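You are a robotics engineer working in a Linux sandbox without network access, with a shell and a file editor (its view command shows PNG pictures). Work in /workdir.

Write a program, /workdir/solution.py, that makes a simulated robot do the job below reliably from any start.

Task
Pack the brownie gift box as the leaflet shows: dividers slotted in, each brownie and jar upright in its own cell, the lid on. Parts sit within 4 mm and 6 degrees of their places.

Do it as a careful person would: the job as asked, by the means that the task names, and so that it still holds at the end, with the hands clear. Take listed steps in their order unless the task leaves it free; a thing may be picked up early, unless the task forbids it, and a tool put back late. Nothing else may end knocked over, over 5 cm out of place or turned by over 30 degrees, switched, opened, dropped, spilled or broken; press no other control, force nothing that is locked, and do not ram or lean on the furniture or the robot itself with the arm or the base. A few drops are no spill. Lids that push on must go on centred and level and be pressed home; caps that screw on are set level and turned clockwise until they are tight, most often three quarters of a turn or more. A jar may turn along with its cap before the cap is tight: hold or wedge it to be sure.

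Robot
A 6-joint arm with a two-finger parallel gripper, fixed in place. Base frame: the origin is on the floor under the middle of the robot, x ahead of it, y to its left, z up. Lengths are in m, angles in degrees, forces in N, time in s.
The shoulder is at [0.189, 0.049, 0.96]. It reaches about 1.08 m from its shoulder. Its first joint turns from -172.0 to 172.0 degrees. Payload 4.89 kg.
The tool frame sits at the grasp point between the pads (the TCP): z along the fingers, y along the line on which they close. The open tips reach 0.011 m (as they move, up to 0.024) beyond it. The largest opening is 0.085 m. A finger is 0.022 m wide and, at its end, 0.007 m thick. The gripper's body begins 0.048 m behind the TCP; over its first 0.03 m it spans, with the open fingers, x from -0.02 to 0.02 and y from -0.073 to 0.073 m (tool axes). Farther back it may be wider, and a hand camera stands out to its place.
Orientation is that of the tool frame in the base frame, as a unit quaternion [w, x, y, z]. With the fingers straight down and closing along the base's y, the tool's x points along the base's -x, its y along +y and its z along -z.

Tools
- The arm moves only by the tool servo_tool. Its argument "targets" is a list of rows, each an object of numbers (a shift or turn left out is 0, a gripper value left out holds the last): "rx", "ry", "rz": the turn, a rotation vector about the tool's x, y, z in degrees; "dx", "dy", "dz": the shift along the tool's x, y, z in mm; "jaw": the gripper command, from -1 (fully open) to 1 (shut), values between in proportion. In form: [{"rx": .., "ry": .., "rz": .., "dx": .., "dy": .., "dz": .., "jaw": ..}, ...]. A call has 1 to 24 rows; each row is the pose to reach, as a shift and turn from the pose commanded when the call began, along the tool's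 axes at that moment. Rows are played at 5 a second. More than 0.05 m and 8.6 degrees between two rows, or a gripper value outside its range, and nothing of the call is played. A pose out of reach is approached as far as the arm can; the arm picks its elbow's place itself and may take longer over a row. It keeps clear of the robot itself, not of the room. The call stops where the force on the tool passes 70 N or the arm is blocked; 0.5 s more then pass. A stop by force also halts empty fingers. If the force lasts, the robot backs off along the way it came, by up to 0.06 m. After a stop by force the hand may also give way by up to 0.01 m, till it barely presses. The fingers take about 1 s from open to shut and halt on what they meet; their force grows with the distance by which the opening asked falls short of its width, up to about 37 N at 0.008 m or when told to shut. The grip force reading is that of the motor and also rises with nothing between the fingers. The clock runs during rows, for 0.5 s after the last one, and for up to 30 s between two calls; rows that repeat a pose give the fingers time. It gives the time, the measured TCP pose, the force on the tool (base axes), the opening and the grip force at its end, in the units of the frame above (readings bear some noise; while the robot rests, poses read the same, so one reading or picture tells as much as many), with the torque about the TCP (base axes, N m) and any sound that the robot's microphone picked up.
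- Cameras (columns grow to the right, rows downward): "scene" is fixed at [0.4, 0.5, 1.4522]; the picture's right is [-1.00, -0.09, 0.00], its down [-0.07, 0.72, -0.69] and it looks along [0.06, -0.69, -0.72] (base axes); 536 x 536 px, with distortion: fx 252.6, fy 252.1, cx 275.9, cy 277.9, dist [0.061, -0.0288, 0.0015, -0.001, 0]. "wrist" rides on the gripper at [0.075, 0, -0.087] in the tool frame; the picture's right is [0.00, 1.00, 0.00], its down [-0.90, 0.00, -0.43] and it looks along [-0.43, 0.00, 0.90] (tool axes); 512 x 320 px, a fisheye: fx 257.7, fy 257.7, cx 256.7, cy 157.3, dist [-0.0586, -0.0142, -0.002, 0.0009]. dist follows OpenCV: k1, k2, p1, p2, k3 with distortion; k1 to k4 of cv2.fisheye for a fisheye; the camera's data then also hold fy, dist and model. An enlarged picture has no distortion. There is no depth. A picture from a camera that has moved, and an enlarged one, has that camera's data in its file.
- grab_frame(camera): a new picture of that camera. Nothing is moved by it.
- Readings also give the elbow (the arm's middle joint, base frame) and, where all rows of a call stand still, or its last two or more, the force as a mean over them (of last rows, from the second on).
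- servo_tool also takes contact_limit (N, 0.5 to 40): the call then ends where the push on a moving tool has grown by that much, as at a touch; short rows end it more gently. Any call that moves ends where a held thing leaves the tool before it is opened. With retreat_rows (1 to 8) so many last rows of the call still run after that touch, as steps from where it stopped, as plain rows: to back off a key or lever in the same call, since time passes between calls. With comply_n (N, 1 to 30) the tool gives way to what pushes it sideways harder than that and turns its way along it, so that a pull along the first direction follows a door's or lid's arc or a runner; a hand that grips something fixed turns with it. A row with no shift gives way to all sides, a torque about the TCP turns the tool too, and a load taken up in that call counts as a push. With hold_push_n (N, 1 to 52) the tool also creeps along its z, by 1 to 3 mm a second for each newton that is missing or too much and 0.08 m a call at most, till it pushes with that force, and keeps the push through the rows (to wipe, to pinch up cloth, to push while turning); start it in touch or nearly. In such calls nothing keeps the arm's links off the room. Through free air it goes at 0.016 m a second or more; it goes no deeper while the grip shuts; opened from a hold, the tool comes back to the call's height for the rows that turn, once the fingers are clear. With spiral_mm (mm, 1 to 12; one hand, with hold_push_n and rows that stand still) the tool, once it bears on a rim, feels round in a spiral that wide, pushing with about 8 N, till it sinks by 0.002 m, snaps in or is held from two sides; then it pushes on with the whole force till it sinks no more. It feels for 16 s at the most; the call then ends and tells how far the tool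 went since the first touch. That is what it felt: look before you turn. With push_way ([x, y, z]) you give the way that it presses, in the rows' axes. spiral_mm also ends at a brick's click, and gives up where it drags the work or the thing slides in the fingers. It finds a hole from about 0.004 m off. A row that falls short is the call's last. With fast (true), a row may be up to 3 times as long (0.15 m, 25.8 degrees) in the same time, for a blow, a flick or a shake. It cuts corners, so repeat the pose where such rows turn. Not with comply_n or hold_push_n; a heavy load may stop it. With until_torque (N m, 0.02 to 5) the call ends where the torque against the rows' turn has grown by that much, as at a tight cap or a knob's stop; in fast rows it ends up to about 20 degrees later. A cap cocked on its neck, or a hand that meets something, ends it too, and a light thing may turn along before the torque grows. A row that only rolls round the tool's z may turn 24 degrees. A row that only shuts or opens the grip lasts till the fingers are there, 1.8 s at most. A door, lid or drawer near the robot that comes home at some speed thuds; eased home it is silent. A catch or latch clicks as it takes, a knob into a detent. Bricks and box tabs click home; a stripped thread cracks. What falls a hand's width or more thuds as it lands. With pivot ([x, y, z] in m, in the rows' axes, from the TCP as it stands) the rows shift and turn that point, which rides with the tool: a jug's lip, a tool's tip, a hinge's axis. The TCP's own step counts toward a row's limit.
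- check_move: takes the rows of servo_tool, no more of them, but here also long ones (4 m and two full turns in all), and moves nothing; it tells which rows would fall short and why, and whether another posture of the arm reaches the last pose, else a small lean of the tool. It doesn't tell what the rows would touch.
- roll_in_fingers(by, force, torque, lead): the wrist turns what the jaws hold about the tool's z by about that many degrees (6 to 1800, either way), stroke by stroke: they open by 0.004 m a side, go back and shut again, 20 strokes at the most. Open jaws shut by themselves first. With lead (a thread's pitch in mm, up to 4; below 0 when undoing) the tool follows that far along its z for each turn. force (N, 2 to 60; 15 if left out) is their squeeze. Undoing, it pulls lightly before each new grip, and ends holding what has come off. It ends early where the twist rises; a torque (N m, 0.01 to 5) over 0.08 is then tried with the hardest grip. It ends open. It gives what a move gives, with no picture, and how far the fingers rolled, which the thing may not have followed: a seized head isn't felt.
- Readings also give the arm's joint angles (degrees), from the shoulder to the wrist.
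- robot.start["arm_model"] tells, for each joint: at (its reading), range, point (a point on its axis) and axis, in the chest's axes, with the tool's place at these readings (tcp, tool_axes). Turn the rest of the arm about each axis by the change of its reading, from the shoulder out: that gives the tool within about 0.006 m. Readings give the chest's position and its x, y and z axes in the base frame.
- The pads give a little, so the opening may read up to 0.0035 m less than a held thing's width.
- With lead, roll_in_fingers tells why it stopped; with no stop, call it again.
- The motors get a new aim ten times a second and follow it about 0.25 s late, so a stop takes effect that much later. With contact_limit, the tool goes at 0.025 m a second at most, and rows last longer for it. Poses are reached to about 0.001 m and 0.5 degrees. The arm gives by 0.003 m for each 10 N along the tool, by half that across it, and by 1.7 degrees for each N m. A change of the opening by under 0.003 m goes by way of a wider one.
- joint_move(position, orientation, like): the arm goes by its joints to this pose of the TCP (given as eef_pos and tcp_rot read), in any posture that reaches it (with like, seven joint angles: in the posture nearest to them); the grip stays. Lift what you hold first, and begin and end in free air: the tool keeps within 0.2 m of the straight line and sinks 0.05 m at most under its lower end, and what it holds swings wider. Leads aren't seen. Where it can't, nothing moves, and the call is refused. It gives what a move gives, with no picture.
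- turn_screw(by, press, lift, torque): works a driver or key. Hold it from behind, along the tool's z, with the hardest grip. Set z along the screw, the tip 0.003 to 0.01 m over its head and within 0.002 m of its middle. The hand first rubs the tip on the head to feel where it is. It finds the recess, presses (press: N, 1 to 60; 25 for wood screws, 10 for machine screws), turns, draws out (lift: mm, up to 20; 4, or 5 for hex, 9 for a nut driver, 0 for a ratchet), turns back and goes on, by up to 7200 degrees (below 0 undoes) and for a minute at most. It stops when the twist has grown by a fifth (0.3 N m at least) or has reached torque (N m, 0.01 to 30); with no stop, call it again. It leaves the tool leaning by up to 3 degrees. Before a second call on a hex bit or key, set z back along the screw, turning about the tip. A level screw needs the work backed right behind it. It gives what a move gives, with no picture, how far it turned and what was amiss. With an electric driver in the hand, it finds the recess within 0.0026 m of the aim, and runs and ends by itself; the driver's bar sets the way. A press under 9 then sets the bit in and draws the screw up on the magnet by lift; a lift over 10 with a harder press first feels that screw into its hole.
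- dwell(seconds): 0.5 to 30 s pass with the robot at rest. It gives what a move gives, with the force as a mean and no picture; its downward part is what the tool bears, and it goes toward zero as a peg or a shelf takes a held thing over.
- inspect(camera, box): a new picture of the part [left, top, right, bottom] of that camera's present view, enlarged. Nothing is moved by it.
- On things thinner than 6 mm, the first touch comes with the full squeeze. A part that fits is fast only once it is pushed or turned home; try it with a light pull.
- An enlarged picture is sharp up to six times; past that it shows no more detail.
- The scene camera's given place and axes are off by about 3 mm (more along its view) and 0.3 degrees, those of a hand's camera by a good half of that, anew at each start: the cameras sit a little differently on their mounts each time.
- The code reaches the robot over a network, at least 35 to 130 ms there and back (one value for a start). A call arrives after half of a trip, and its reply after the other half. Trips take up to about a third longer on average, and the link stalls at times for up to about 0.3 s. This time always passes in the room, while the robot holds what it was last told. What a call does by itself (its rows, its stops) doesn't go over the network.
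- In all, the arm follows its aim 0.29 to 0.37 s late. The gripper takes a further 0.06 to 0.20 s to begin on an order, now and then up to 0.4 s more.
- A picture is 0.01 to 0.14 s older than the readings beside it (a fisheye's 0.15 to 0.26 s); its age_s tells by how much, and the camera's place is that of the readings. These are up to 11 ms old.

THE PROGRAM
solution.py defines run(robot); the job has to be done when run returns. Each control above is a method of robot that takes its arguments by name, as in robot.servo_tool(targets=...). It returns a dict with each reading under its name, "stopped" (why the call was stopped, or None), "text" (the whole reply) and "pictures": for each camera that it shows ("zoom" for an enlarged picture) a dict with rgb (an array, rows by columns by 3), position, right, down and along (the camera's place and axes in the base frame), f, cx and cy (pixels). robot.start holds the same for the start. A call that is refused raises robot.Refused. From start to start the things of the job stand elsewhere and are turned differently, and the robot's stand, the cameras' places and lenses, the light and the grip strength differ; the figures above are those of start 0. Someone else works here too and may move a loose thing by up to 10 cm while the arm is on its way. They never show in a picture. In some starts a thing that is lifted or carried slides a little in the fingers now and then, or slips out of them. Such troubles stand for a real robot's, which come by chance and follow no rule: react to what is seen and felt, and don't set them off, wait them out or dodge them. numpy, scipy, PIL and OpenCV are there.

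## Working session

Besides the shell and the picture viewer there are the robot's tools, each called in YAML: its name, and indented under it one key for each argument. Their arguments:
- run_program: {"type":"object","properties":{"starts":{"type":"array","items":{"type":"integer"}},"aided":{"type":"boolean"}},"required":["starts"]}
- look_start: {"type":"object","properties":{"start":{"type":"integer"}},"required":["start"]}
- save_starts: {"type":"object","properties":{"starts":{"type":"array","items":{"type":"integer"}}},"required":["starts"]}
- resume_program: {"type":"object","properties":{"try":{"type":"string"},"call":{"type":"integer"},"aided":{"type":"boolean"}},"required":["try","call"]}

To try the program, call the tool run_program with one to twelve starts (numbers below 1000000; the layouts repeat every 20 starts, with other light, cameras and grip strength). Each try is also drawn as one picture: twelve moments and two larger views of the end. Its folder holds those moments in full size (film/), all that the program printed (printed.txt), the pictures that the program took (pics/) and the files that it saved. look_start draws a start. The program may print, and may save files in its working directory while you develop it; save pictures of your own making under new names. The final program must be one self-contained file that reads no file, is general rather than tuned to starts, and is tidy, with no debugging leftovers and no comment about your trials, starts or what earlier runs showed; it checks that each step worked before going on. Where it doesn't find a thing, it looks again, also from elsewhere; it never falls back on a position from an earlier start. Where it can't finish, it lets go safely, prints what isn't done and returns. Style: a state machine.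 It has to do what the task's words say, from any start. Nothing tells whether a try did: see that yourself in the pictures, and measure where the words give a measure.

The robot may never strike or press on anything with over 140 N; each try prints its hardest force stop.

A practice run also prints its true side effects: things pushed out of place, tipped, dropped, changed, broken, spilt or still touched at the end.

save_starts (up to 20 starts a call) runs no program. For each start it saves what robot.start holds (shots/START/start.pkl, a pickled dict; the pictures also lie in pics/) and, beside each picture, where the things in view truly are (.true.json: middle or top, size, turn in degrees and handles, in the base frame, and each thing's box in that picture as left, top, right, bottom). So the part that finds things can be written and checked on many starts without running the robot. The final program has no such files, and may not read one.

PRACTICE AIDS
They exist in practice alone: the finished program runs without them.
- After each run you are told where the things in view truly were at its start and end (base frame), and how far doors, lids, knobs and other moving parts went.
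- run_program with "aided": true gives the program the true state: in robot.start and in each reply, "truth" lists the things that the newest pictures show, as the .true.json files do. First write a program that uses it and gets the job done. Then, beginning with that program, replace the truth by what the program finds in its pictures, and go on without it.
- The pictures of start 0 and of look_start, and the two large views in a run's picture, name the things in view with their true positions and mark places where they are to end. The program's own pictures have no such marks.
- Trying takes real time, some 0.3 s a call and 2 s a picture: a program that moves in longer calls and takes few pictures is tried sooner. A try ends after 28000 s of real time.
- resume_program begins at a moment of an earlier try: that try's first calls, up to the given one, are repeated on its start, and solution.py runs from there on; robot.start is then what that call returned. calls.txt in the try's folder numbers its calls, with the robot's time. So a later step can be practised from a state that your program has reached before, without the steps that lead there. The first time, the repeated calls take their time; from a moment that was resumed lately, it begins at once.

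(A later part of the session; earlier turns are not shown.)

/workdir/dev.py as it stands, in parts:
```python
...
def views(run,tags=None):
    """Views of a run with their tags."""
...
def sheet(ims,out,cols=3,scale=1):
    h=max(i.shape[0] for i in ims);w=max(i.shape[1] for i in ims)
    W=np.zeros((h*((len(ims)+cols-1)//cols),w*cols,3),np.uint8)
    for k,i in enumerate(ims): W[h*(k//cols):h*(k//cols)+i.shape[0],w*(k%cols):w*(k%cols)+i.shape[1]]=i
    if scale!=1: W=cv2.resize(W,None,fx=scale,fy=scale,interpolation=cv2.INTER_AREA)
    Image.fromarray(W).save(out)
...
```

```bash
cd /workdir; awk '/^STAGED 1 0.26/,/^SETBACK 663.7/' runs/030_start90/log.txt | grep -v "view\|route\|rack\|shape\|remeasure" | cut -c1-170 | awk '/^grasp/{p=1} /^SETBACK/{print; p=0} p' | head -90; cat t_fb.py
```

```text
SETBACK 399.6 carry long staged drop None [-32. 230. 116.]
grasp long #370
      plan long 2.6 (12.0, 180.0, 0.0, 0.0, 80.041, 0.045, 0.034, 0.013, 0.0, 0.018)
    t478.7 n12 [504.  189.9 857.9] err[-1.3  0.1  0.7] F[0.04, -0.02, 0.24] T[-0.01, -0.01, -0.03] w45.3 g0.0    
    t480.7 n6 [505.4 187.2 813.1] err[ 0.  -2.6  0.9] F[0.01, 0.06, -0.15] T[-0.01, 0.02, 0.02] w45.3 g0.1    
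    t482.2 n3 [505.9 187.8 800.8] err[ 0.5 -2.  13.6] F[-0.9, 0.8, 0.4] T[0.04, 0.03, 0.05] w45.3 g0.1 {'contact_limit': 6}  stopped in row 1: the force on the tool chang
SETBACK 482.2 grasp long a move was cut short stopped in row 1: the force on [-55. 228.  61.]
grasp long #398
      plan long 2.4 (12.792, 180.0, 0.0, 0.0, 81.052, 0.045, 0.035, 0.013, -0.024, 0.018)
    t504.8 n12 [527.5 184.7 857.7] err[-0.9  1.3  0.6] F[-0.14, -0.16, -0.21] T[-0.03, 0.01, 0.02] w45.4 g0.0    
    t506.7 n6 [528.5 182.9 814. ] err[ 0.1 -0.5  1.9] F[0.18, 0.15, -0.45] T[-0.01, -0.01, -0.01] w45.4 g0.0    
    t508.2 n3 [529.1 183.8 799.8] err[ 0.7  0.4 12.7] F[-0.4, -0.7, 0.9] T[-0.02, -0.02, -0.01] w45.4 g0.1 {'contact_limit': 6}  stopped in row 1: the force on the tool c
SETBACK 508.2 grasp long a move was cut short stopped in row 1: the force on [-32. 224.  60.]
grasp long #428
      plan long 1.9 (13.583, 180.0, 0.0, 0.0, 79.821, 0.045, 0.034, 0.013, -0.048, 0.018)
    t532.6 n12 [551.5 176.1 857.1] err[ 0.  -1.3 -0. ] F[-0.03, 0.09, -0.22] T[0.02, 0.0, 0.0] w45.0 g0.0    
    t533.9 n3 [549.6 176.7 812.5] err[-1.9 -0.7  0.4] F[0.95, -0.12, -0.1] T[0.06, -0.03, 0.0] w45.0 g0.1    
    t536.0 n3 [551.  176.9 786.4] err[-0.4 -0.5 -0.7] F[0.19, 0.01, 0.01] T[-0.01, -0.01, -0.01] w45.0 g0.1 {'contact_limit': 6}   
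    t538.9 n11 [552.4 177.5 772.8] err[ 1.   0.1 -0.3] F[-0.21, 0.0, 0.11] T[0.0, 0.01, 0.02] w45.0 g0.1 {'contact_limit': 3}   
    t545.0 n3 [552.5 177.4 773.6] err[ 0.9 -0.   0.6] F[0.45, -0.55, 2.34] T[-0.03, 0.1, -0.02] w40.0 g29.8    
SETBACK 545.0 grasp long the fingers did not close on the part None [ -8. 218.  34.]
grasp long #459
      plan long 2.7 (12.0, 0.0, 0.0, 0.0, -77.149, 0.045, 0.034, 0.013, 0.0, 0.018)
    t570.4 n24 [505.  194.6 882.8] err[1.3 0.2 0.6] F[0.0, -0.6, 1.1] T[0.01, -0.02, 0.01] w44.7 g0.0    
    t573.5 n12 [506.1 190.2 858.6] err[0.6 0.9 0.1] F[0.15, -0.01, -0.12] T[0.01, 0.02, 0.02] w44.7 g0.0    
    t575.4 n6 [506.8 189.1 813.3] err[ 1.4 -0.2 -0.2] F[0.18, 0.32, -0.01] T[0.0, 0.0, 0.01] w44.7 g0.0    
    t577.5 n3 [505.9 189.6 788. ] err[ 0.5  0.2 -0.5] F[-0.11, -0.3, -0.32] T[0.02, -0.01, 0.02] w44.7 g0.0 {'contact_limit': 6}   
    t580.0 n12 [504.2 189.8 778. ] err[-1.2  0.4  4.4] F[0.1, -0.3, 0.6] T[0.03, -0.03, 0.04] w44.7 g0.8 {'contact_limit': 3}  stopped in row 9: the force on the tool cha
    t586.0 n3 [504.4 189.9 779.3] err[0.2 0.1 1.3] F[-0.07, -0.27, 3.11] T[0.08, 0.03, 0.01] w40.4 g34.6    
SETBACK 586.0 grasp long the fingers did not close on the part None [-56. 231.  40.]
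grasp long #490
      plan long 3.1 (12.792, 180.0, 0.0, 0.0, 96.714, 0.045, 0.035, 0.013, 0.024, 0.018)
    t613.3 n12 [482.9 193.8 861.6] err[ 0.7 -0.6  1. ] F[0.08, -0.22, 0.14] T[0.03, 0.01, -0.01] w44.9 g0.1    
    t615.3 n6 [483.  193.7 816. ] err[ 0.8 -0.7  0.4] F[0.0, 0.17, 0.27] T[0.04, 0.02, 0.02] w44.9 g0.1    
    t617.4 n3 [482.5 193.6 790.6] err[ 0.3 -0.8 -0. ] F[0.19, 0.18, -0.29] T[-0.01, -0.05, -0.02] w44.9 g0.2 {'contact_limit': 6}   
    t620.2 n11 [482.  194.  777.9] err[-0.2 -0.4  0.3] F[-0.13, -0.32, 2.26] T[-0.03, 0.02, 0.0] w44.9 g0.4 {'contact_limit': 3}  stopped in row 11: the force on the tool
    t626.3 n3 [482.1 194.1 779.3] err[0.1 0.1 1.4] F[-0.38, -0.46, 2.9] T[0.06, 0.02, 0.03] w40.6 g30.2    
SETBACK 626.3 grasp long the fingers did not close on the part None [-79. 235.  40.]
grasp long #518
      plan long 10.7 (14.375, 180.0, 0.0, 0.0, 78.744, 0.045, 0.034, 0.013, -0.071, 0.018)
    t649.1 n12 [573.6 167.6 858.1] err[-0.1 -1.3  0.3] F[0.26, 0.41, -0.2] T[0.02, 0.0, 0.0] w45.4 g0.0    
    t651.1 n6 [573.7 169.8 813.5] err[0.  0.9 0.7] F[0.04, -0.32, -0.03] T[-0.02, 0.0, 0.0] w45.4 g0.0    
    t653.2 n3 [573.3 169.3 790.1] err[-0.4  0.4  2.3] F[0.26, 0.17, -0.12] T[0.0, -0.02, -0.01] w45.4 g0.1 {'contact_limit': 6}   
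    t656.2 n12 [573.8 169.6 773.1] err[ 0.1  0.7 -0.3] F[-0.05, -0.04, 0.22] T[0.0, 0.02, -0.02] w45.4 g0.1 {'contact_limit': 3}   
    t657.9 n3 [573.1 168.6 772.9] err[-0.6 -0.4 -0.5] F[0.16, -0.11, 0.13] T[0.01, -0.04, 0.02] w34.9 g14.4    
    t659.8 n6 [573.9 167.6 842.2] err[ 0.2 -1.4 -1.2] F[-0.7, 0.3, -0.2] T[-0.01, -0.01, 0.0] w34.9 g13.6    
carry long #530
lay_on_wall long #530
      plan long 6.0 (8.5, 0.0, 0.0, 0.0, -45.0, 0.03, 0.003, 0.02, 0.05, 0.015)
put_back long #533
    t661.2 n3 [573.4 168.1 853.4] err[-0.3 -0.9 -2.2] F[0.01, -0.01, 0.3] T[0.01, -0.01, -0.03] w34.9 g14.3    
    t663.7 n24 [551.1  80.5 860.2] err[ 59.8 220.1  -9.7] F[-0.5, -1.4, 0.1] T[0.08, 0.01, -0.02] w30.4 g2.4   stopped in row 10: the held thing left the tool; the comman
SETBACK 663.7 put_back long a move was cut short stopped in row 10: the held th [-10. 121. 121.]
from dev import *; from t_core import *
import sys,re
ims=[]
for arg in sys.argv[1:]:
    run,_,k=arg.partition(':'); L=open(f'runs/{run}/log.txt').read()
    ms=list(re.finditer(r'anyhow (\[.*?\]) .*?\[(.*?)\] \[(.*?)\]',L)); m=ms[int(k or -1)]
    kind=re.findall(r'^(?:locate|search) (\w+)',L[:m.start()],re.M)[-1]
    f=lambda s:np.array(s.split(),float)
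    P=pose(Rotation.from_rotvec(f(m[3]),degrees=True).as_matrix(),f(m[2])/1000); q=Fallen(kind,P)
    ims+=[draw(v,[(q.outline,P,(255,0,0))]) for v in views(f'runs/{run}',tuple(eval(m[1])))][:3:2]
sheet(ims,'v/a.png',4,.9)
```

```bash
cd /workdir; awk '/^SEAT 1180/,/^SETBACK 1203/' runs/030_start12/log.txt | grep -v "route\|shape" | cut -c1-170 | head -50; grep -n "rack " runs/030_start12/log.txt | cut -c1-120; awk '/^STAGED 3 0/,/^level short #828/' runs/030_start12/log.txt | grep -v "route\|shape\|^    t\|view" | cut -c1-170 | head -60
```

```text
SEAT 1180 shor 0.9 -0.6 -0.0 0 
locate short #848
      plan short 4.1 (0.0, 0.0, 0.0, 0.0, 0.0, 0.016, 0.003, 0.018, 0.0, 0.0)
    t1184.1 n12 [710.5 253.3 855.6] err[-0.3  1.9 -0.2] F[0.12, 0.47, 0.21] T[0.03, -0.02, -0.01] w30.7 g0.0    
    view 148 locate
      remeasure short 0.36 0.92 [-3.4  6.4  0. ] [-0.   0.   1.4] z 0.0045 lean 0.0
SETBACK 1184.1 locate short the part is not where it was None [197. 295. 116.]
recover short #852
    t1186.0 n3 [710.5 253.1 855.7] err[-0.1  0.8 -0. ] F[-0.21, 0.22, -0.14] T[0.02, 0.0, -0.02] w30.7 g0.0    
    t1187.3 n3 [710.5 253.1 855.7] err[-0.1  0.8 -0. ] F[0.04, -0.05, 0.33] T[-0.02, -0.03, 0.0] w30.7 g0.1    
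search short #854
    t1190.0 n8 [691.9 251.3 942.7] err[ 0.  -0.2  0. ] F[-0.23, -0.07, 0.12] T[-0.03, 0.0, 0.0] w85.2 g0.1    
    view 149 search
      rack 1.16 [674.6 316.7 779.5] [-0.   0.  25.4]
locate short #858
      plan short 4.1 (0.0, 0.0, 0.0, 0.0, 0.0, 0.016, 0.003, 0.018, 0.0, 0.0)
    t1193.6 n8 [704.5 250.2 855.3] err[-0.9 -1.4 -0.5] F[-0.1, -0.03, 0.18] T[-0.03, 0.0, 0.0] w30.1 g0.0    
    view 150 locate
      remeasure short 0.39 0.78 [ 0.9  3.5 -0. ] [-0.  -0.  -2.5] z 0.0045 lean 0.0
SETBACK 1193.6 locate short the part is not where it was None [191. 291. 116.]
recover short #862
    t1195.5 n3 [704.5 250.2 855.4] err[-0.6 -1.  -0.3] F[-0.06, -0.09, 0.14] T[-0.04, 0.04, 0.02] w30.1 g0.0    
    t1196.9 n3 [704.4 250.2 855.3] err[-0.7 -1.  -0.4] F[0.02, -0.13, -0.07] T[0.0, 0.0, -0.01] w30.1 g0.0    
search short #864
    t1199.3 n7 [690.  238.2 943.6] err[-0.7 -1.4  0.9] F[-0.4, 0.03, 0.3] T[-0.04, -0.01, -0.05] w84.6 g0.0    
    view 151 search
      rack 1.2 [676.2 308.6 779.5] [-0.   0.  25.4]
locate short #868
      plan short 4.1 (0.0, 0.0, 0.0, 0.0, 0.0, 0.016, 0.003, 0.018, 0.0, 0.0)
    t1203.0 n7 [707.  242.7 855.4] err[ 0.  -0.8 -0.4] F[0.41, 0.24, 0.07] T[0.01, -0.04, 0.03] w30.4 g0.2    
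    view 152 locate
      remeasure short 0.33 0.51 [ 0.  9. -0.] [-0.   0.  -1.2] z 0.0045 lean 0.0
SETBACK 1203.0 locate short the part is not where it was None [194. 284. 116.]
41:      rack 0.63 [473.  205.1 779.5] [-0.   0.   5.4]
87:      rack 0.92 [473.3 201.1 779.5] [-0.   0.   5.4]
92:      rack 0.89 [473.5 199.1 779.5] [-0.   0.   7.4]
99:      rack 0.65 [473.  203.1 779.5] [-0.   0.   5.4]
105:      rack 0.69 [473.  203.1 779.5] [-0.   0.   5.4]
112:      rack 0.69 [473.  203.1 779.5] [-0.   0.   5.4]
117:      rack 0.69 [473.  203.1 779.5] [-0.   0.   5.4]
128:      rack 0.69 [473.  203.1 779.5] [-0.   0.   5.4]
175:      rack 0.62 [471.6 197.  779.5] [-0.   0.   7.4]
249:      track 0.88 [-0.5 -1.5 -0. ] [-0.   0.   0.1]
263:      track 0.95 [ 0.3  0.4 -0. ] [-0.   0.  -0.2]
290:      rack 0.91 [473.6 197.2 779.5] [-0.   0.   7.4]
297:      rack 0.91 [471.6 197.  779.5] [-0.   0.   7.4]
303:      rack 0.91 [471.6 197.  779.5] [-0.   0.   7.4]
310:      rack 0.67 [475.  201.4 779.5] [-0.   0.   5.4]
317:      rack 0.69 [473.  201.2 779.5] [-0.   0.   5.4]
322:      rack 0.69 [473.  201.2 779.5] [-0.   0.   5.4]
334:      rack 0.69 [473.  201.2 779.5] [-0.   0.   5.4]
381:      rack 0.93 [471.6 195.1 779.5] [-0.   0.   7.4]
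386:      rack 0.9 [471.6 195.1 779.5] [-0.   0.   7.4]
392:      rack 0.67 [473.1 199.3 779.5] [-0.   0.   7.4]
396:      rack 0.67 [473.1 199.3 779.5] [-0.   0.   7.4]
402:      rack 0.67 [473.1 199.3 779.5] [-0.   0.   7.4]
407:      rack 0.67 [473.1 199.3 779.5] [-0.   0.   7.4]
419:      rack 0.67 [473.1 199.3 779.5] [-0.   0.   7.4]
467:      rack 0.7 [474.8 201.5 779.5] [-0.   0.   5.4]
473:      rack 0.76 [474.8 201.5 779.5] [-0.   0.   5.4]
483:      rack 0.65 [472.4 205.3 779.5] [-0.   0.   3.4]
488:      rack 0.68 [474.4 205.5 779.5] [-0.   0.   3.4]
496:      rack 0.67 [474.4 205.5 779.5] [-0.   0.   3.4]
504:      rack 0.67 [474.4 205.5 779.5] [-0.   0.   3.4]
516:      rack 0.67 [474.4 205.5 779.5] [-0.   0.   3.4]
564:      rack 0.95 [472.8 199.4 779.5] [-0.   0.   7.4]
570:      rack 0.97 [474.8 199.6 779.5] [-0.   0.   5.4]
579:      rack 0.71 [474.6 201.6 779.5] [-0.   0.   5.4]
585:      rack 0.71 [474.6 201.6 779.5] [-0.   0.   5.4]
592:      rack 0.71 [474.6 201.6 779.5] [-0.   0.   5.4]
597:      rack 0.71 [474.6 201.6 779.5] [-0.   0.   5.4]
608:      rack 0.71 [474.6 201.6 779.5] [-0.   0.   5.4]
654:      rack 0.73 [476.1 163.6 779.5] [-0.   0.   5.4]
719:      rack 0.26 [648.6  17.  779.5] [-0.   0.  33.4]
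806:      track 0.77 [-0.4  1.1 -0. ] [ 0.  -0.   0.5]
820:      track 0.95 [1.  0.1 0. ] [-0.  -0.  -0.2]
847:      rack 0.83 [474.4 203.6 779.5] [-0.   0.   3.4]
851:      rack 0.92 [474.4 203.6 779.5] [-0.   0.   3.4]
857:      rack 0.7 [474.4 203.6 779.5] [-0.   0.   3.4]
863:      rack 0.7 [474.4 203.6 779.5] [-0.   0.   3.4]
869:      rack 0.7 [474.4 203.6 779.5] [-0.   0.   3.4]
874:      rack 0.7 [474.4 203.6 779.5] [-0.   0.   3.4]
885:      rack 0.7 [474.4 203.6 779.5] [-0.   0.   3.4]
940:      track 0.97 [-0.3  0.2 -0. ] [0. 0. 0.]
954:      track 1.0 [-0.   0.1  0. ] [ 0.  -0.  -0.1]
981:      rack 0.89 [476.4 203.7 779.5] [-0.   0.   1.4]
985:      rack 1.01 [636.2 299.5 779.5] [-0.   0.  21.4]
991:      rack 0.92 [638.  300.2 779.5] [-0.   0.  21.4]
998:      rack 0.92 [638.  300.2 779.5] [-0.   0.  21.4]
1004:      rack 1.03 [684.6 318.4 779.5] [-0.   0.  21.4]
1009:      rack 1.03 [684.6 318.4 779.5] [-0.   0.  21.4]
1021:      rack 1.03 [684.6 318.4 779.5] [-0.   0.  21.4]
1109:      track 0.98 [ 0.4 -0.1  0. ] [ 0. -0. -0.]
1123:      track 1.0 [-0.3 -0.3 -0. ] [ 0.  0. -0.]
1139:      rack 1.16 [674.6 316.7 779.5] [-0.   0.  25.4]
1154:      rack 1.2 [676.2 308.6 779.5] [-0.   0.  25.4]
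1169:      rack 1.21 [677.3 320.2 779.5] [-0.   0.  25.4]
1185:      rack 1.18 [675.4 314.8 779.5] [-0.   0.  25.4]
1200:      rack 1.18 [675.4 314.8 779.5] [-0.   0.  25.4]
1215:      rack 1.19 [676.2 308.6 779.5] [-0.   0.  25.4]
1230:      rack 1.21 [677.3 320.2 779.5] [-0.   0.  25.4]
STAGED 3 0
SETBACK 997.6 carry short staged drop None [-36. 203. 115.]
recover short #731
search short #733
      rack 0.89 [476.4 203.7 779.5] [-0.   0.   1.4]
      rack 1.01 [636.2 299.5 779.5] [-0.   0.  21.4]
      rack 0.92 [638.  300.2 779.5] [-0.   0.  21.4]
      remeasure jar 1.0 0.96 [-0.3 -0.1  0.3] [-0.1 -0.5  0.1] z -0.0149 lean 3.6
      remeasure pistachio 0.99 0.94 [-2.2  3.1 -3.3] [ 2.2 -0.4 -0.6] z 0.0065 lean 2.7
      remeasure toffee 0.36 0.36 [ 0.4 -2.6 -4.2] [-23.1  -2.3   4.4] z 0.0014 lean 8.4
      rack 0.92 [638.  300.2 779.5] [-0.   0.  21.4]
      remeasure blondie 0.99 0.89 [-0.1  0.2  0.7] [-0.   1.1  0.1] z -0.0002 lean 0.4
      remeasure pistachio 0.93 1.0 [-0.1 -0.   0. ] [ 0.1  0.  -0. ] z 0.0023 lean 0.2
      rack 1.03 [684.6 318.4 779.5] [-0.   0.  21.4]
      remeasure lid 0.96 0.0 [ 0.1 -0.2 -0.6] [ 0.2 -0.1  0.1] z -0.0008 lean 0.4
      rack 1.03 [684.6 318.4 779.5] [-0.   0.  21.4]
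      remeasure toffee 0.96 1.0 [-0.1 -0.5 -0.4] [ 0.1 -0.1 -0. ] z 0.0024 lean 0.9
      remeasure raspberry 0.94 1.0 [-0.2 -0.  -0.1] [-0.   0.1  0. ] z 0.0039 lean 0.2
      remeasure blondie 0.8 0.75 [-0.1 -0.5 -0.2] [ 0.5  0.3 -0.2] z -0.0008 lean 3.2
      remeasure jar 0.95 0.67 [-0.2 -0.1  0.3] [-0.1  0.1 -0. ] z 0.0009 lean 3.8
      remeasure toffee 0.97 1.0 [-0.1 -0.3 -0.6] [-0.1  0.1 -0.3] z 0.0039 lean 4.2
      remeasure toffee 0.93 1.0 [-1.3 -2.6 -2.1] [ 0.4  0.2 -0.4] z 0.0042 lean 1.0
      remeasure pistachio 0.94 1.0 [ 0.7 -3.  -0.1] [-1.5  0.3  0.6] z 0.0063 lean 2.9
      rack 1.03 [684.6 318.4 779.5] [-0.   0.  21.4]
      remeasure toffee 0.97 0.87 [ 0.  -0.2 -0.4] [-0.  -1.   0.7] z -0.0006 lean 4.6
      remeasure raspberry 0.86 1.0 [ 0.1  0.1 -0. ] [ 0.  -0.   0.1] z 0.0008 lean 0.4
      remeasure toffee 0.97 0.94 [1.4 2.8 2. ] [-1.  -0.4  0.1] z 0.0062 lean 0.7
      remeasure pistachio 0.75 1.0 [ 1.6 -0.   3.8] [-0.7  0.1 -0.1] z 0.01 lean 3.3
      fallen 0.79 [480.8 128.3 771.5] [-0.   0.   3.5]
      anyhow [132, 133, 134] 0.63 0.9 0.37 [478.8 129.3 779.7] [-0.5  0.   3.6] lean 1
      strays [(1.0, array([0.439, 0.195])), (1.0, array([0.49 , 0.158])), (1.0, array([0.431, 0.27 ])), (1.0, array([0.485, 0.236]))]
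      toppled [('jar', 0.29, -18, 92), ('brownie', 0.37, -3, 177)] [433.7 180.5 748.8] [ -4.8 176.8   2.5]
      toppled [('jar', 0.21, -24, 175), ('brownie', 0.45, 4, 98)] [466.2 127.8 759.3] [ 72.2  76.6 -62.7]
      toppled [('jar', 0.27, -21, 177), ('brownie', 0.46, 7, 178)] [433.  251.  745.2] [ -5.5 177.7   1. ]
      toppled [('jar', 0.27, -22, 87), ('brownie', 0.36, -4, 91)] [462.6 203.7 757.1] [ 67.1  71.3 -66.3]
locate short #805
      plan short 24.1 (0.0, 0.0, 0.0, 0.0, 0.0, 0.016, 0.003, 0.016, 0.0, 0.015)
      plan short 4.1 (0.0, 0.0, 0.0, 0.0, 0.0, 0.016, 0.003, 0.018, 0.0, 0.0)
      anyhow [143, 144, 145] 0.62 0.91 0.36 [478.8 129.1 779.4] [-0.3  0.1  3.6] lean 0
grasp short #819
      plan short 23.9 (0.0, 0.0, 0.0, 0.0, 0.0, 0.016, 0.003, 0.016, 0.0, 0.015)
carry short #828
level short #828
```

```bash
cd /workdir; cat src/30_view*; cat dev.py | head -80
```

```text
# ---------------------------------------------------------------- pictures

def logs(colours):
    return np.log(np.maximum(colours, 0) + 8)


def lookup(image, pixels, blend=cv2.INTER_NEAREST):
    grid = np.clip(pixels, -9, 9999).astype(np.float32).reshape(-1, pixels.shape[-2], 2)
    found = cv2.remap(image, grid, None, blend, borderMode=cv2.BORDER_REPLICATE)
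    return found.reshape(*pixels.shape[:-1], *image.shape[2:])


class View:
    """One picture with its camera model."""

    def __init__(self, picture, correction=np.eye(4), opening=None):
        self.rgb = np.asarray(picture["rgb"])
        self.colour = self.rgb.astype(np.float32)
        axes = np.array([picture["right"], picture["down"], picture["along"]], float).T
        self.given = pose(Rotation.from_matrix(axes).as_matrix(), picture["position"])
        self.camera = self.given @ correction
        self.tool = self.given @ inv(CAMERA_MOUNT)
        self.focal = np.array([picture["f"], picture.get("fy", picture["f"])], float)
        self.centre = np.array([picture["cx"], picture["cy"]], float)
        self.lens, self.dist = picture.get("model"), picture.get("dist")
        self.size = np.array(self.rgb.shape[1::-1])
        self.hand = [] if opening is None else [b.moved(self.tool) for b in hand_blocks(opening)]

    @property
    def eye(self):
        return self.camera[:3, 3]

    def corrected(self, correction):
        other = copy.copy(self)
        other.camera = self.given @ correction
        return other

    def project(self, points):
        return self.project_local(apply(inv(self.camera), points))

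    def project_local(self, local):
        flat = local[..., :2] / np.maximum(local[..., 2:], 1e-4)
        r2 = (flat ** 2).sum(-1, keepdims=True)
        if self.lens == "fisheye":
            r = np.sqrt(r2) + 1e-9
            angle = np.arctan(r)
            bent = angle * np.polyval([*self.dist[::-1], 1], angle ** 2)
            flat = np.where(angle < 1.08, flat / r * bent, 9.0)
        elif self.lens:
            k1, k2, p1, p2, k3 = self.dist
            x, y = flat[..., :1], flat[..., 1:]
            skew = np.concatenate([2 * p1 * x * y + p2 * (r2 + 2 * x * x),
                                   2 * p2 * x * y + p1 * (r2 + 2 * y * y)], -1)
            flat = np.where(r2 < 2.5, flat * np.polyval([k3, k2, k1, 1], r2) + skew, 9.0)
        return flat * self.focal + self.centre

    def inside(self, pixels, border=2):
        return ((pixels > border) & (pixels < self.size - 1 - border)).all(-1)

    def sees(self, points, blocks=(), margin=1 * MM):
        seen = self.inside(self.project(points))
        for block in self.hand:
            seen &= ~block.hides(self.eye, points, margin)
        for block in blocks:
            seen &= ~block.hides(self.eye, points)
        return seen

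    def sample(self, pixels):
        """Colours at these pixels."""
        return lookup(self.colour, pixels, cv2.INTER_CUBIC)

    def free_mask(self, blocks=()):
        """The pixels that neither the hand nor these blocks cover."""
        mask = np.ones(self.rgb.shape[:2], np.uint8)
        for block in (*self.hand, *blocks):
            local = apply(inv(self.camera), Block(block.frame, block.half + MM).skin(0.01))
            local = local[local[:, 2] > 0.5 * np.linalg.norm(local, axis=1)]
            if len(local) > 2:
                hull = cv2.convexHull(self.project_local(local).astype(np.int32))
                cv2.fillConvexPoly(mask, hull, 0)
        return mask

    def flatten(self, chart, blocks=()):
        """Log colours on a chart's plane, and where they are valid."""
        pixels = self.project(chart.points)
        valid = (lookup(self.free_mask(), pixels) > 0) & self.inside(pixels)
        for block in blocks:
            valid[valid] = ~block.hides(self.eye, chart.points[valid])
        return logs(self.sample(pixels)), valid


class Chart:
    """A grid on the z = 0 plane of a frame; rows run along x and columns along y."""

    def __init__(self, frame, x_span, y_span, step):
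        self.frame, self.step, self.origin = frame, step, np.array([x_span[0], y_span[0]])
        x, y = np.meshgrid(np.arange(*x_span, step), np.arange(*y_span, step), indexing="ij")
        self.local = np.stack([x, y, 0 * x], -1)
        self.points = apply(frame, self.local)

    def seen_in(self, view):
        """The part of this chart that a view shows, or None."""
        sparse = self.local[::8, ::8]
        shown = sparse[view.inside(view.project(apply(self.frame, sparse)))]
        if len(shown) < 9:
            return None
        low = np.maximum(shown.min(0) - 8 * self.step, self.local[0, 0])
        high = np.minimum(shown.max(0) + 8 * self.step, self.local[-1, -1])
        return Chart(self.frame, (low[0], high[0]), (low[1], high[1]), self.step)

    def place(self, row, column, yaw=0.0):
        return self.frame @ shift(*(self.origin + self.step * np.array([row, column]))) @ turn(z=yaw)


def line_kernel(lines, yaw, step):
    """A filter that averages along weighted segments (a, b, weight), turned by yaw."""
    radius = int(max(np.hypot(*end) for a, b, _ in lines for end in (a, b)) / step) + 2
    kernel = np.zeros((2 * radius + 1, 2 * radius + 1), np.float32)
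    for a, b, weight in lines:
        spots = np.linspace(a, b, 200) @ turn(z=yaw)[:2, :2].T / step + radius
        base = np.floor(spots).astype(int)
        for offset in itertools.product((0, 1), repeat=2):
            share = np.prod(1 - np.abs(spots - base - offset), axis=1)
            np.add.at(kernel, tuple((base + offset).T), share * weight / len(spots))
    return kernel


def ridge_map(image, valid, yaw, width, cap):
    """How much brighter each pixel is than both its neighbours, `width` pixels off along yaw."""
    dx, dy = width * np.cos(np.radians(yaw)), width * np.sin(np.radians(yaw))
    total = np.zeros_like(image)
    masked = np.where(valid, image, np.nan).astype(np.float32)
    for sign in (1, -1):
        move = np.float32([[1, 0, sign * dy], [0, 1, sign * dx]])
        other = cv2.warpAffine(masked, move, image.shape[::-1], borderValue=np.nan)
        total += np.nan_to_num(np.clip((masked - other) / cap, -1, 1))
    return total / 2


def rectangle_scores(image, valid, chart, half, width, cap, yaws):
    """Match of a bright rectangular band (centre line at `half`) for each yaw and place."""
    a, b = half
    scores = []
    for yaw in yaws:
        total = 0
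        for normal, lines in ((0, [((s * a, -b), (s * a, b), 0.25) for s in (1, -1)]),
                              (90, [((-a, s * b), (a, s * b), 0.25) for s in (1, -1)])):
            ridge = ridge_map(image, valid, yaw + normal, width / chart.step, cap)
            total = total + cv2.filter2D(ridge, -1, line_kernel(lines, yaw, chart.step),
                                         borderType=cv2.BORDER_CONSTANT)
        scores.append(total)
    return np.array(scores)


def peaks(scores, chart, yaws, spacing, count):
    """The best places in a stack of score maps, as (score, pose)."""
    best, found = scores.max(0), []
    for _ in range(count):
        row, column = np.unravel_index(best.argmax(), best.shape)
        found.append((float(best[row, column]),
                      chart.place(row, column, yaws[scores[:, row, column].argmax()])))
        cv2.circle(best, (int(column), int(row)), int(spacing / chart.step), -9.0, -1)
    return found

import numpy as np, cv2, json, pickle, glob
from PIL import Image
def load(path):
    p=json.load(open(path[:-4]+'.json'))
    for k in ('position','right','down','along'): p[k]=np.array(p[k])
    p['rgb']=np.array(Image.open(path).convert('RGB'))
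    return p
def proj(p,X):
    X=np.asarray(X,float)
    R=np.array([p['right'],p['down'],p['along']])
    c=(X-p['position'])@R.T
    m=p.get('model')
    f=p['f'];fy=p.get('fy',f)
    if m=='fisheye':
        r=np.hypot(c[...,0],c[...,1])+1e-12;th=np.arctan2(r,c[...,2]);k=p['dist']
        td=th*(1+k[0]*th**2+k[1]*th**4+k[2]*th**6+k[3]*th**8)
        x,y=c[...,0]/r*td,c[...,1]/r*td
        x=np.where(th<1.15,x,99)
    else:
        z=np.maximum(c[...,2],1e-6)
        x,y=c[...,0]/z,c[...,1]/z
        if m=='radial':
            k1,k2,p1,p2,k3=p['dist'];r2=x*x+y*y;g=1+k1*r2+k2*r2**2+k3*r2**3
            x,y=np.where(r2<2.5,x*g+2*p1*x*y+p2*(r2+2*x*x),99),y*g+p1*(r2+2*y*y)+2*p2*x*y
    return np.stack([f*x+p['cx'],fy*y+p['cy']],-1)
def ortho(p,z,x0,x1,y0,y1,res):
    xs=np.arange(x1,x0,-res);ys=np.arange(y1,y0,-res)
    X,Y=np.meshgrid(xs,ys,indexing='ij')
    uv=proj(p,np.stack([X,Y,np.full_like(X,z)],-1)).astype(np.float32)
    return cv2.remap(p['rgb'],uv[...,0],uv[...,1],cv2.INTER_LINEAR)
def scatter(groups,out,xr,yr,size=800):
    from PIL import ImageDraw
    im=Image.new('RGB',(size,size),'white'); d=ImageDraw.Draw(im)
    cols=['red','green','blue','orange','magenta','black','cyan','brown','gray','purple','olive','teal','gold']
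    f=lambda x,y:((x-xr[0])/(xr[1]-xr[0])*size,size-(y-yr[0])/(yr[1]-yr[0])*size)
    for t in np.arange(-3,3,.2):
        d.line([f(t,yr[0]),f(t,yr[1])],fill='#ddd'); d.line([f(xr[0],t),f(xr[1],t)],fill='#ddd')
        d.text((f(t,0)[0],size-12),f'{t:.1f}',fill='black'); d.text((0,f(0,t)[1]),f'{t:.1f}',fill='black')
    for k,(n,L) in enumerate(groups.items()):
        for x,y in L: u,v=f(x,y); d.ellipse([u-2,v-2,u+2,v+2],fill=cols[k%13])
        d.text((40,10+12*k),n,fill=cols[k%13])
    im.save(out)
def views(run,tags=None):
    """Views of a run with their tags."""
    import t_core as C
    metas=[]
    with open(f'{run}/views.pkl','rb') as f:
        while True:
            try: metas.append(pickle.load(f))
            except EOFError: break
    if tags: metas=[m for m in metas if m['tag'] in tags or m['n'] in tags]
    ims={}
    for p in sorted(glob.glob(f'{run}/pics/*.png')):
        a=np.array(Image.open(p).convert('RGB')); ims[int(a.astype(int).sum())]=(a,p)
    out=[]
    for m in metas:
        if m['key'] not in ims: continue
        v=C.View(dict(m['pic'],rgb=ims[m['key']][0]),m['correction'],m['opening']); v.tag=m['tag']; v.n=m['n']; v.path=ims[m['key']][1]; v.meta=m
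        out.append(v)
    return out
def draw(v,items,scale=1,im=None):
    """items: (outline or points, pose, colour)"""
    import t_core as C
    if im is None: im=cv2.resize(v.rgb,None,fx=scale,fy=scale,interpolation=cv2.INTER_CUBIC)
    for o,P,c in items:
        pts=C.apply(P,o.points if hasattr(o,'points') else o)
        if hasattr(o,'points'):
            ray=C.unit(v.eye-pts); n=C.unit(np.cross(ray,o.along@P[:3,:3].T)); n*=np.sign((n*(o.out@P[:3,:3].T)).sum(1))[:,None]
            pts=(pts+n*o.radius[:,None])[o.turned_to(C.apply(C.inv(P),v.eye))]
        if not len(pts): continue
        for u in (v.project(pts)+.5)*scale-.5:
            if np.abs(u).max()<5000: cv2.circle(im,(int(u[0]*16),int(u[1]*16)),14,c,-1,cv2.LINE_AA,4)
    return im
def sheet(ims,out,cols=3,scale=1):
    h=max(i.shape[0] for i in ims);w=max(i.shape[1] for i in ims)
    W=np.zeros((h*((len(ims)+cols-1)//cols),w*cols,3),np.uint8)
    for k,i in enumerate(ims): W[h*(k//cols):h*(k//cols)+i.shape[0],w*(k%cols):w*(k%cols)+i.shape[1]]=i
    if scale!=1: W=cv2.resize(W,None,fx=scale,fy=scale,interpolation=cv2.INTER_AREA)
    Image.fromarray(W).save(out)
def bench(run):
```

```bash
cd /workdir; ls runs | tr '\n' ' ' | cut -c1-3000; echo; cat ends.py | head -40; ls runs/028_start81; tail -30 runs/028_start81/printed.txt
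```

```text
002_start6 003_start12 004_start12 005_start12 006_start19 006_start3 008_start0 008_start1 008_start13 008_start8 009_start13 010_start13 011_start13 012_start21 012_start24 012_start26 012_start38 013_start41 013_start42 013_start44 013_start45 013_start47 013_start58 014_start60 014_start61 014_start63 014_start66 014_start68 014_start69 014_start70 014_start71 014_start72 014_start74 014_start75 014_start76 015_start63 016_start63 017_start63 018_start3 018_start63 019_start75 020_start75 021_start103 021_start77 021_start78 021_start79 021_start82 021_start83 021_start84 021_start85 021_start87 021_start93 022_start102 022_start105 022_start107 022_start123 022_start80 022_start97 023_start105 024_start105 025_start105 026_start105 027_start105 028_start117 028_start81 028_start86 028_start88 028_start89 028_start90 028_start91 028_start92 028_start94 028_start95 029_start3 029_start81 029_start90 030_start12 030_start47 030_start68 030_start90 

import sys,glob,cv2,numpy as np; from dev import sheet; from PIL import Image
ims=[]
for r in sorted(glob.glob(f'runs/{sys.argv[1]}*')):
    f=np.array(Image.open(sorted(glob.glob(r+'/film/*.png'))[-1]).convert('RGB')); p=np.array(Image.open(sorted(glob.glob(r+'/pics/*.png'))[-1]).convert('RGB'))
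    f=cv2.resize(f[130:430,20:400],(380,300)); p=cv2.resize(p,(300,300),interpolation=cv2.INTER_AREA)
    im=np.hstack([f,p]).copy(); cv2.putText(im,r.split('start')[1],(5,22),0,.8,(255,0,0),2); ims.append(im)
sheet(ims,'v/a.png',2 if len(ims)<9 else 3,1 if len(ims)<9 else .75)
box.pkl
calls.txt
film
film.png
log.txt
pics
printed.txt
solution.py
start.pkl
states.pkl
views.pkl
Not done: long divider, short divider, short divider, short divider, jar, jar, toffee brownie, toffee brownie, toffee brownie, toffee brownie, pistachio brownie, pistachio brownie, raspberry brownie, raspberry brownie, blondie, blondie, lid
```

```bash
cd /workdir; for r in runs/01[2-4]* runs/02[128]*; do echo -n "$r: "; grep -E "^ +rack " $r/log.txt | sed 's/[][]/ /g' | awk '{printf "(%.2f %d %d %d) ", $2,$3,$4,$8}' | cut -c1-150; echo; done | awk 'NF>6' | head -30; grep -h SETBACK runs/01[2-4]*/log.txt runs/02[128]*/log.txt | awk '{$1="";$2=""; print}' | sed 's/None.*//; s/stopped in.*//' | sort | uniq -c | sort -rn
```

```text
runs/012_start26: (0.66 613 55 2) (0.91 611 59 2) 
runs/013_start44: (0.72 642 239 -18) (0.76 643 242 -20) 
runs/014_start66: (0.64 615 56 1) (0.81 613 58 1) 
runs/014_start68: (0.73 629 143 -24) (0.74 630 147 -26) 
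runs/014_start69: (0.68 620 159 14) (1.02 619 161 14) 
runs/014_start76: (0.70 635 124 8) (0.86 633 126 10) 
runs/021_start103: (0.88 459 -193 -58) (0.95 459 -193 -56) 
runs/022_start97: (0.66 560 230 18) (0.88 557 231 18) (0.79 560 230 18) (0.92 558 234 18) (0.89 557 231 18) (0.88 557 231 18) (0.79 560 230 18) (0.91 558 234 18) 
runs/028_start81: (0.64 674 99 -5) (0.42 673 87 -5) (0.50 673 87 -5) (0.31 811 42 -25) (0.62 676 96 -3) (0.07 652 -88 -27) (0.00 400 -145 -33) (0.21 835 130 4) (0.80 66
runs/028_start90: (0.63 481 218 -13) (0.90 479 218 -13) (0.75 483 217 -13) (0.50 495 198 -13) (0.31 708 343 -15) (0.19 654 158 -1) (0.07 631 -10 -29) (0.03 593 -56 16) 
runs/028_start92: (0.65 470 204 5) (1.05 470 204 5) 
     24   look_around long there is no clear way to move 
     15   search long the part is nowhere to be seen 
     12   grasp toffee the fingers did not close on the part 
     10   locate long the part is not where it was 
      9   insert short the part did not go in 
      8   search toffee the part is nowhere to be seen 
      8   search short the part is nowhere to be seen 
      8   search blondie the part is nowhere to be seen 
      8   insert long the part did not go in 
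      8   find_box long there is no clear way to move 
      8   carry lid there is no clear way to move 
      7   search jar a move was cut short 
      6   survey long there is no clear way to move 
      6   search raspberry the part is nowhere to be seen 
      5   grasp lid the fingers did not close on the part 
      5   confirm toffee the part has turned in the fingers 
      4   put_back toffee there is no clear way to move 
      4   grasp jar the fingers did not close on the part 
      4   carry toffee there is no clear way to move 
      4   align short the part is not seen in the fingers 
      4   align long the part is not seen in the fingers 
      3   locate blondie the part is not where it was 
      3   grasp toffee a move was cut short 
      3   grasp short a move was cut short 
      3   confirm raspberry the part has turned in the fingers 
      3   carry lid a move was cut short 
      2   search jar the part is nowhere to be seen 
      2   locate short the part is not where it was 
      2   locate lid the box must be [left, top, right, bottom] 
      2   insert lid the part did not go in 
      2   grasp raspberry a move was cut short 
      2   confirm pistachio the part has turned in the fingers 
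      2   confirm blondie the part has turned in the fingers 
      2   carry toffee a move was cut short 
      2   carry pistachio there is no clear way to move 
      2   carry long a move was cut short 
      2   align jar the part is not seen in the fingers 
      1   locate toffee there is no clear way to move 
      1   locate toffee the part is not where it was 
      1   insert raspberry the part did not go in 
      1   grasp long a move was cut short 
      1   grasp jar a move was cut short 
      1   grasp blondie the fingers did not close on the part 
      1   find_box long the box is not in view 
      1   check raspberry the part is not in its place 
      1   check blondie the part is not in its place 
      1   carry raspberry a move was cut short 
      1   carry pistachio a move was cut short 
```

```bash
cd /workdir; for r in runs/01[2-4]* runs/02[128]*; do awk -v r=${r#runs/} '/^[a-z_]+ [a-z]+/{st=$1" "$2} /the held thing left/ && /^    t/{ sub(/ err.*stopped in/," "); print r, st, substr($0,5,70)}' $r/log.txt; done
```

```text
012_start21 carry toffee t355.4 n12 [ 774.  -562.9  853.8]  row 1': 'the held thing left the to
012_start24 carry pistachio t520.3 n11 [ 734.1 -135.2  854.5]  row 8': 'the held thing left the to
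012_start26 grasp short t141.2 n6 [611.1  58.8 855.6]  row 6': 'the held thing left the tool; 
014_start66 grasp toffee t427.7 n5 [ 548.9 -585.4  856.2]  row 5': 'the held thing left the too
014_start68 carry toffee t426.2 n13 [ 631.9 -108.2  848.9]  row 10': 'the held thing left the t
014_start69 grasp short t164.2 n5 [629.3 126.9 856.3]  row 5': 'the held thing left the tool; 
014_start72 carry raspberry t499.5 n24 [ 400.3 -145.   850.2]  row 14': 'the held thing left the t
021_start103 grasp long t122.5 n6 [ 482.5 -153.8  855.5]  row 6': 'the held thing left the too
021_start103 carry lid t670.9 n13 [ 649.5 -414.2  855.5]  row 1': 'the held thing left the to
021_start93 grasp jar t306.6 n5 [ 605.8 -508.6  857.9]  row 5': 'the held thing left the too
028_start81 carry long t116.9 n6 [ 632.  -116.2  850.6]  row 1': 'the held thing left the too
028_start86 grasp toffee t376.7 n6 [ 548.8 -588.5  855.9]  row 6': 'the held thing left the too
028_start90 carry long t123.6 n15 [471.1 257.  855.5]  row 1': 'the held thing left the tool;
028_start92 grasp short t139.3 n6 [472.4 204.4 855.8]  row 6': 'the held thing left the tool; 
028_start94 carry lid t613.5 n15 [803.6 162.3 855.8]  row 1': 'the held thing left the tool;
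028_start94 carry lid t638.7 n15 [677.    5.8 855.7]  row 9': 'the held thing left the tool;
```

```bash
cd /workdir; for r in 012_start24 014_start68 014_start72; do echo == $r; grep -B7 -A14 "the held thing left" runs/$r/log.txt | grep -v "view\|remeasure\|shape" | cut -c1-150 | head -24; tail -1 runs/$r/printed.txt; done
```

```text
== 012_start24
grasp pistachio
      plan pistachio 27.2 (0.0, 90.0, 0.0, 0.0, 0.0, 0.055, 0.041, 0.012, 0.0)
    t511.7 n6 [ 810.  -353.5  811.9] err[-0.6  0.2  0.5] F[0.06, 0.3, 0.14] T[0.02, 0.01, -0.02] w55.2 g0.2    
    t513.8 n3 [ 810.  -353.4  786.6] err[-0.6  0.3  0.2] F[0.34, -0.15, -0.06] T[0.02, 0.0, 0.02] w55.2 g0.1 {'contact_limit': 6}   
    t516.1 n3 [ 810.  -353.5  786.7] err[-0.4  0.1  0.3] F[0.04, -0.01, 0.2] T[0.02, 0.01, 0.01] w40.9 g17.0    
    t518.1 n6 [ 809.3 -352.8  856.5] err[-1.1  0.8  0.1] F[-0.3, -0.1, -0.2] T[0.04, 0.03, 0.0] w40.9 g16.1    
carry pistachio
    t520.3 n11 [ 734.1 -135.2  854.5] err[ 24.5 -69.6   3.6] F[0.4, 1.4, 2.1] T[-0.14, -0.03, 0.02] w37.6 g0.0   stopped in row 8: the held thing left

SETBACK 520.3 carry pistachio a move was cut short stopped in row 8: the held thi [ 74. -94. 115.]
recover pistachio
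    t522.0 n3 [ 735.1 -138.6  853.5] err[ 1.  -3.4 -1. ] F[0.13, 0.02, 0.1] T[0.0, -0.01, -0.01] w55.9 g0.0    
    t523.3 n3 [ 735.1 -138.6  853.5] err[ 1.  -3.4 -1.5] F[0.04, 0.01, 0.12] T[-0.02, -0.01, -0.02] w55.9 g0.0    
search pistachio
    t529.0 n24 [ 718.1 -141.1  934.8] err[ 0.5 -2.6 -0.4] F[0.0, 0.7, 0.0] T[-0.02, -0.03, -0.03] w85.1 g0.0    
    t530.7 n5 [ 716.3 -140.9  942.6] err[ 0.1 -2.3  0.4] F[0.18, 0.29, 0.07] T[0.01, 0.0, -0.01] w85.1 g0.0    
locate pistachio
      plan pistachio 5.4 (7.067, 0.0, -20.0, 12.0, -8.0, 0.065, 0.041, 0.012, 0.0)
      plan pistachio 28.4 (0.0, 270.0, 0.0, 0.0, 0.0, 0.055, 0.041, 0.012, 0.0)
Not done: blondie, lid
== 014_start68
      route 20 1
    t418.1 n3 [ 511.  -299.4  808.5] err[-0.   0.7  0.6] F[0.51, -0.29, -0.25] T[0.01, 0.01, 0.01] w55.0 g0.0    
    t420.2 n3 [ 511.8 -299.   783.2] err[0.8 1.1 0.3] F[-0.17, -0.32, 0.18] T[-0.01, 0.01, -0.01] w55.0 g0.2 {'contact_limit': 6}   
    t421.9 n3 [ 511.8 -299.   783.3] err[0.6 0.8 0.3] F[0.24, -0.1, -0.01] T[0.01, -0.01, -0.02] w40.9 g15.4    
    t423.6 n5 [ 511.4 -299.8  854. ] err[0.2 0.  1. ] F[0.3, -0.6, -0.3] T[0.01, 0.0, 0.01] w40.9 g15.3    
carry toffee
      route 20 1
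    t426.2 n13 [ 631.9 -108.2  848.9] err[-29.9 -44.5  -1.7] F[0.3, 0.2, -0.6] T[-0.07, 0.02, 0.02] w37.3 g0.0   stopped in row 10: the held thing lef
SETBACK 426.2 carry toffee a move was cut short stopped in row 10: the held th [-30.  32. 110.]
recover toffee
    t427.8 n3 [ 631.3 -110.4  849.5] err[-0.6 -2.2  0.6] F[0.11, 0.04, 0.14] T[0.01, 0.01, -0.02] w55.2 g0.1    
    t429.1 n3 [ 631.3 -110.4  855.8] err[-0.6 -2.2  1. ] F[-0.19, 0.13, -0.15] T[-0.01, -0.01, -0.02] w55.2 g0.0    
search toffee
      route 20 1
    t433.6 n18 [ 611.9 -111.1  942.8] err[-0.5 -0.7  0.8] F[0.04, 0.05, -0.13] T[-0.03, 0.01, 0.01] w85.2 g0.1    
      route 20 1
    t436.5 n6 [ 568.3 -139.6  979.6] err[-0.8  0.3  0. ] F[-0.1, -0.28, -0.23] T[0.01, -0.01, -0.01] w85.2 g0.1    
Not done: toffee brownie, pistachio brownie, pistachio brownie, raspberry brownie, raspberry brownie, blondie, blondie, lid
== 014_start72
      route 20 1
    t490.4 n3 [ 336.2 -215.   805.7] err[ 0.1  0.1 -0.1] F[0.83, -0.76, -0.16] T[-0.04, -0.01, 0.05] w55.3 g0.0    
    t492.5 n3 [ 336.4 -215.2  780.5] err[ 0.3 -0.1 -0.3] F[-0.12, -0.22, -0.04] T[0.0, -0.04, -0.02] w55.3 g0.1 {'contact_limit': 6}   
    t494.2 n3 [ 336.4 -215.1  780.6] err[ 0.2  0.1 -0.1] F[-0.05, 0.16, -0.07] T[0.0, -0.03, 0.01] w41.0 g17.4    
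    t496.1 n6 [ 336.6 -215.   850.3] err[ 0.4  0.2 -0.4] F[0.0, 0.0, -0.1] T[0.01, -0.03, 0.02] w41.0 g16.4    
carry raspberry
      route 20 1
    t499.5 n24 [ 400.3 -145.   850.2] err[-64.9 -73.   -0.6] F[0.7, -0.1, -0.2] T[-0.04, 0.0, -0.01] w37.8 g0.1   stopped in row 14: the held thing le
SETBACK 499.5 carry raspberry a move was cut short stopped in row 14: the held th [-109. -105.  111.]
recover raspberry
    t501.3 n3 [ 400.1 -145.3  850.2] err[-0.2 -0.3  0. ] F[0.16, 0.03, -0.01] T[0.03, 0.01, 0.0] w55.6 g0.2    
    t502.6 n3 [ 400.1 -145.3  855.4] err[-0.2 -0.3 -0. ] F[-0.15, -0.07, -0.17] T[0.01, -0.01, 0.0] w55.6 g0.1    
search raspberry
      route 20 1
    t507.5 n21 [ 381.3 -144.3  942.6] err[ 0.1  0.8 -0. ] F[0.0, 0.34, -0.13] T[0.01, -0.01, -0.01] w85.2 g0.0    
locate raspberry
      plan raspberry 6.3 (2.0, 180.0, 20.0, 0.0, 0.0, 0.055, 0.041, 0.012, 0.0)
      plan raspberry 21.9 (0.0, 0.0, 0.0, 0.0, 0.0, 0.055, 0.041, 0.012, 0.0)
      route 20 1
The box is packed and its lid is on.
```

```bash
cd /workdir; python - <<'E'
import glob; from dev import *
ims=[]
for r in ('014_start68','012_start24'):
    vs=views(f'runs/{r}',('search',))
    t0={'014_start68':427,'012_start24':522}[r]
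    vs=[v for v in vs if v.meta['time']>t0][:2]
    ims+=[v.rgb for v in vs]
sheet(ims,'v/a.png',4,.8)
E
```

```text
(no output)
```

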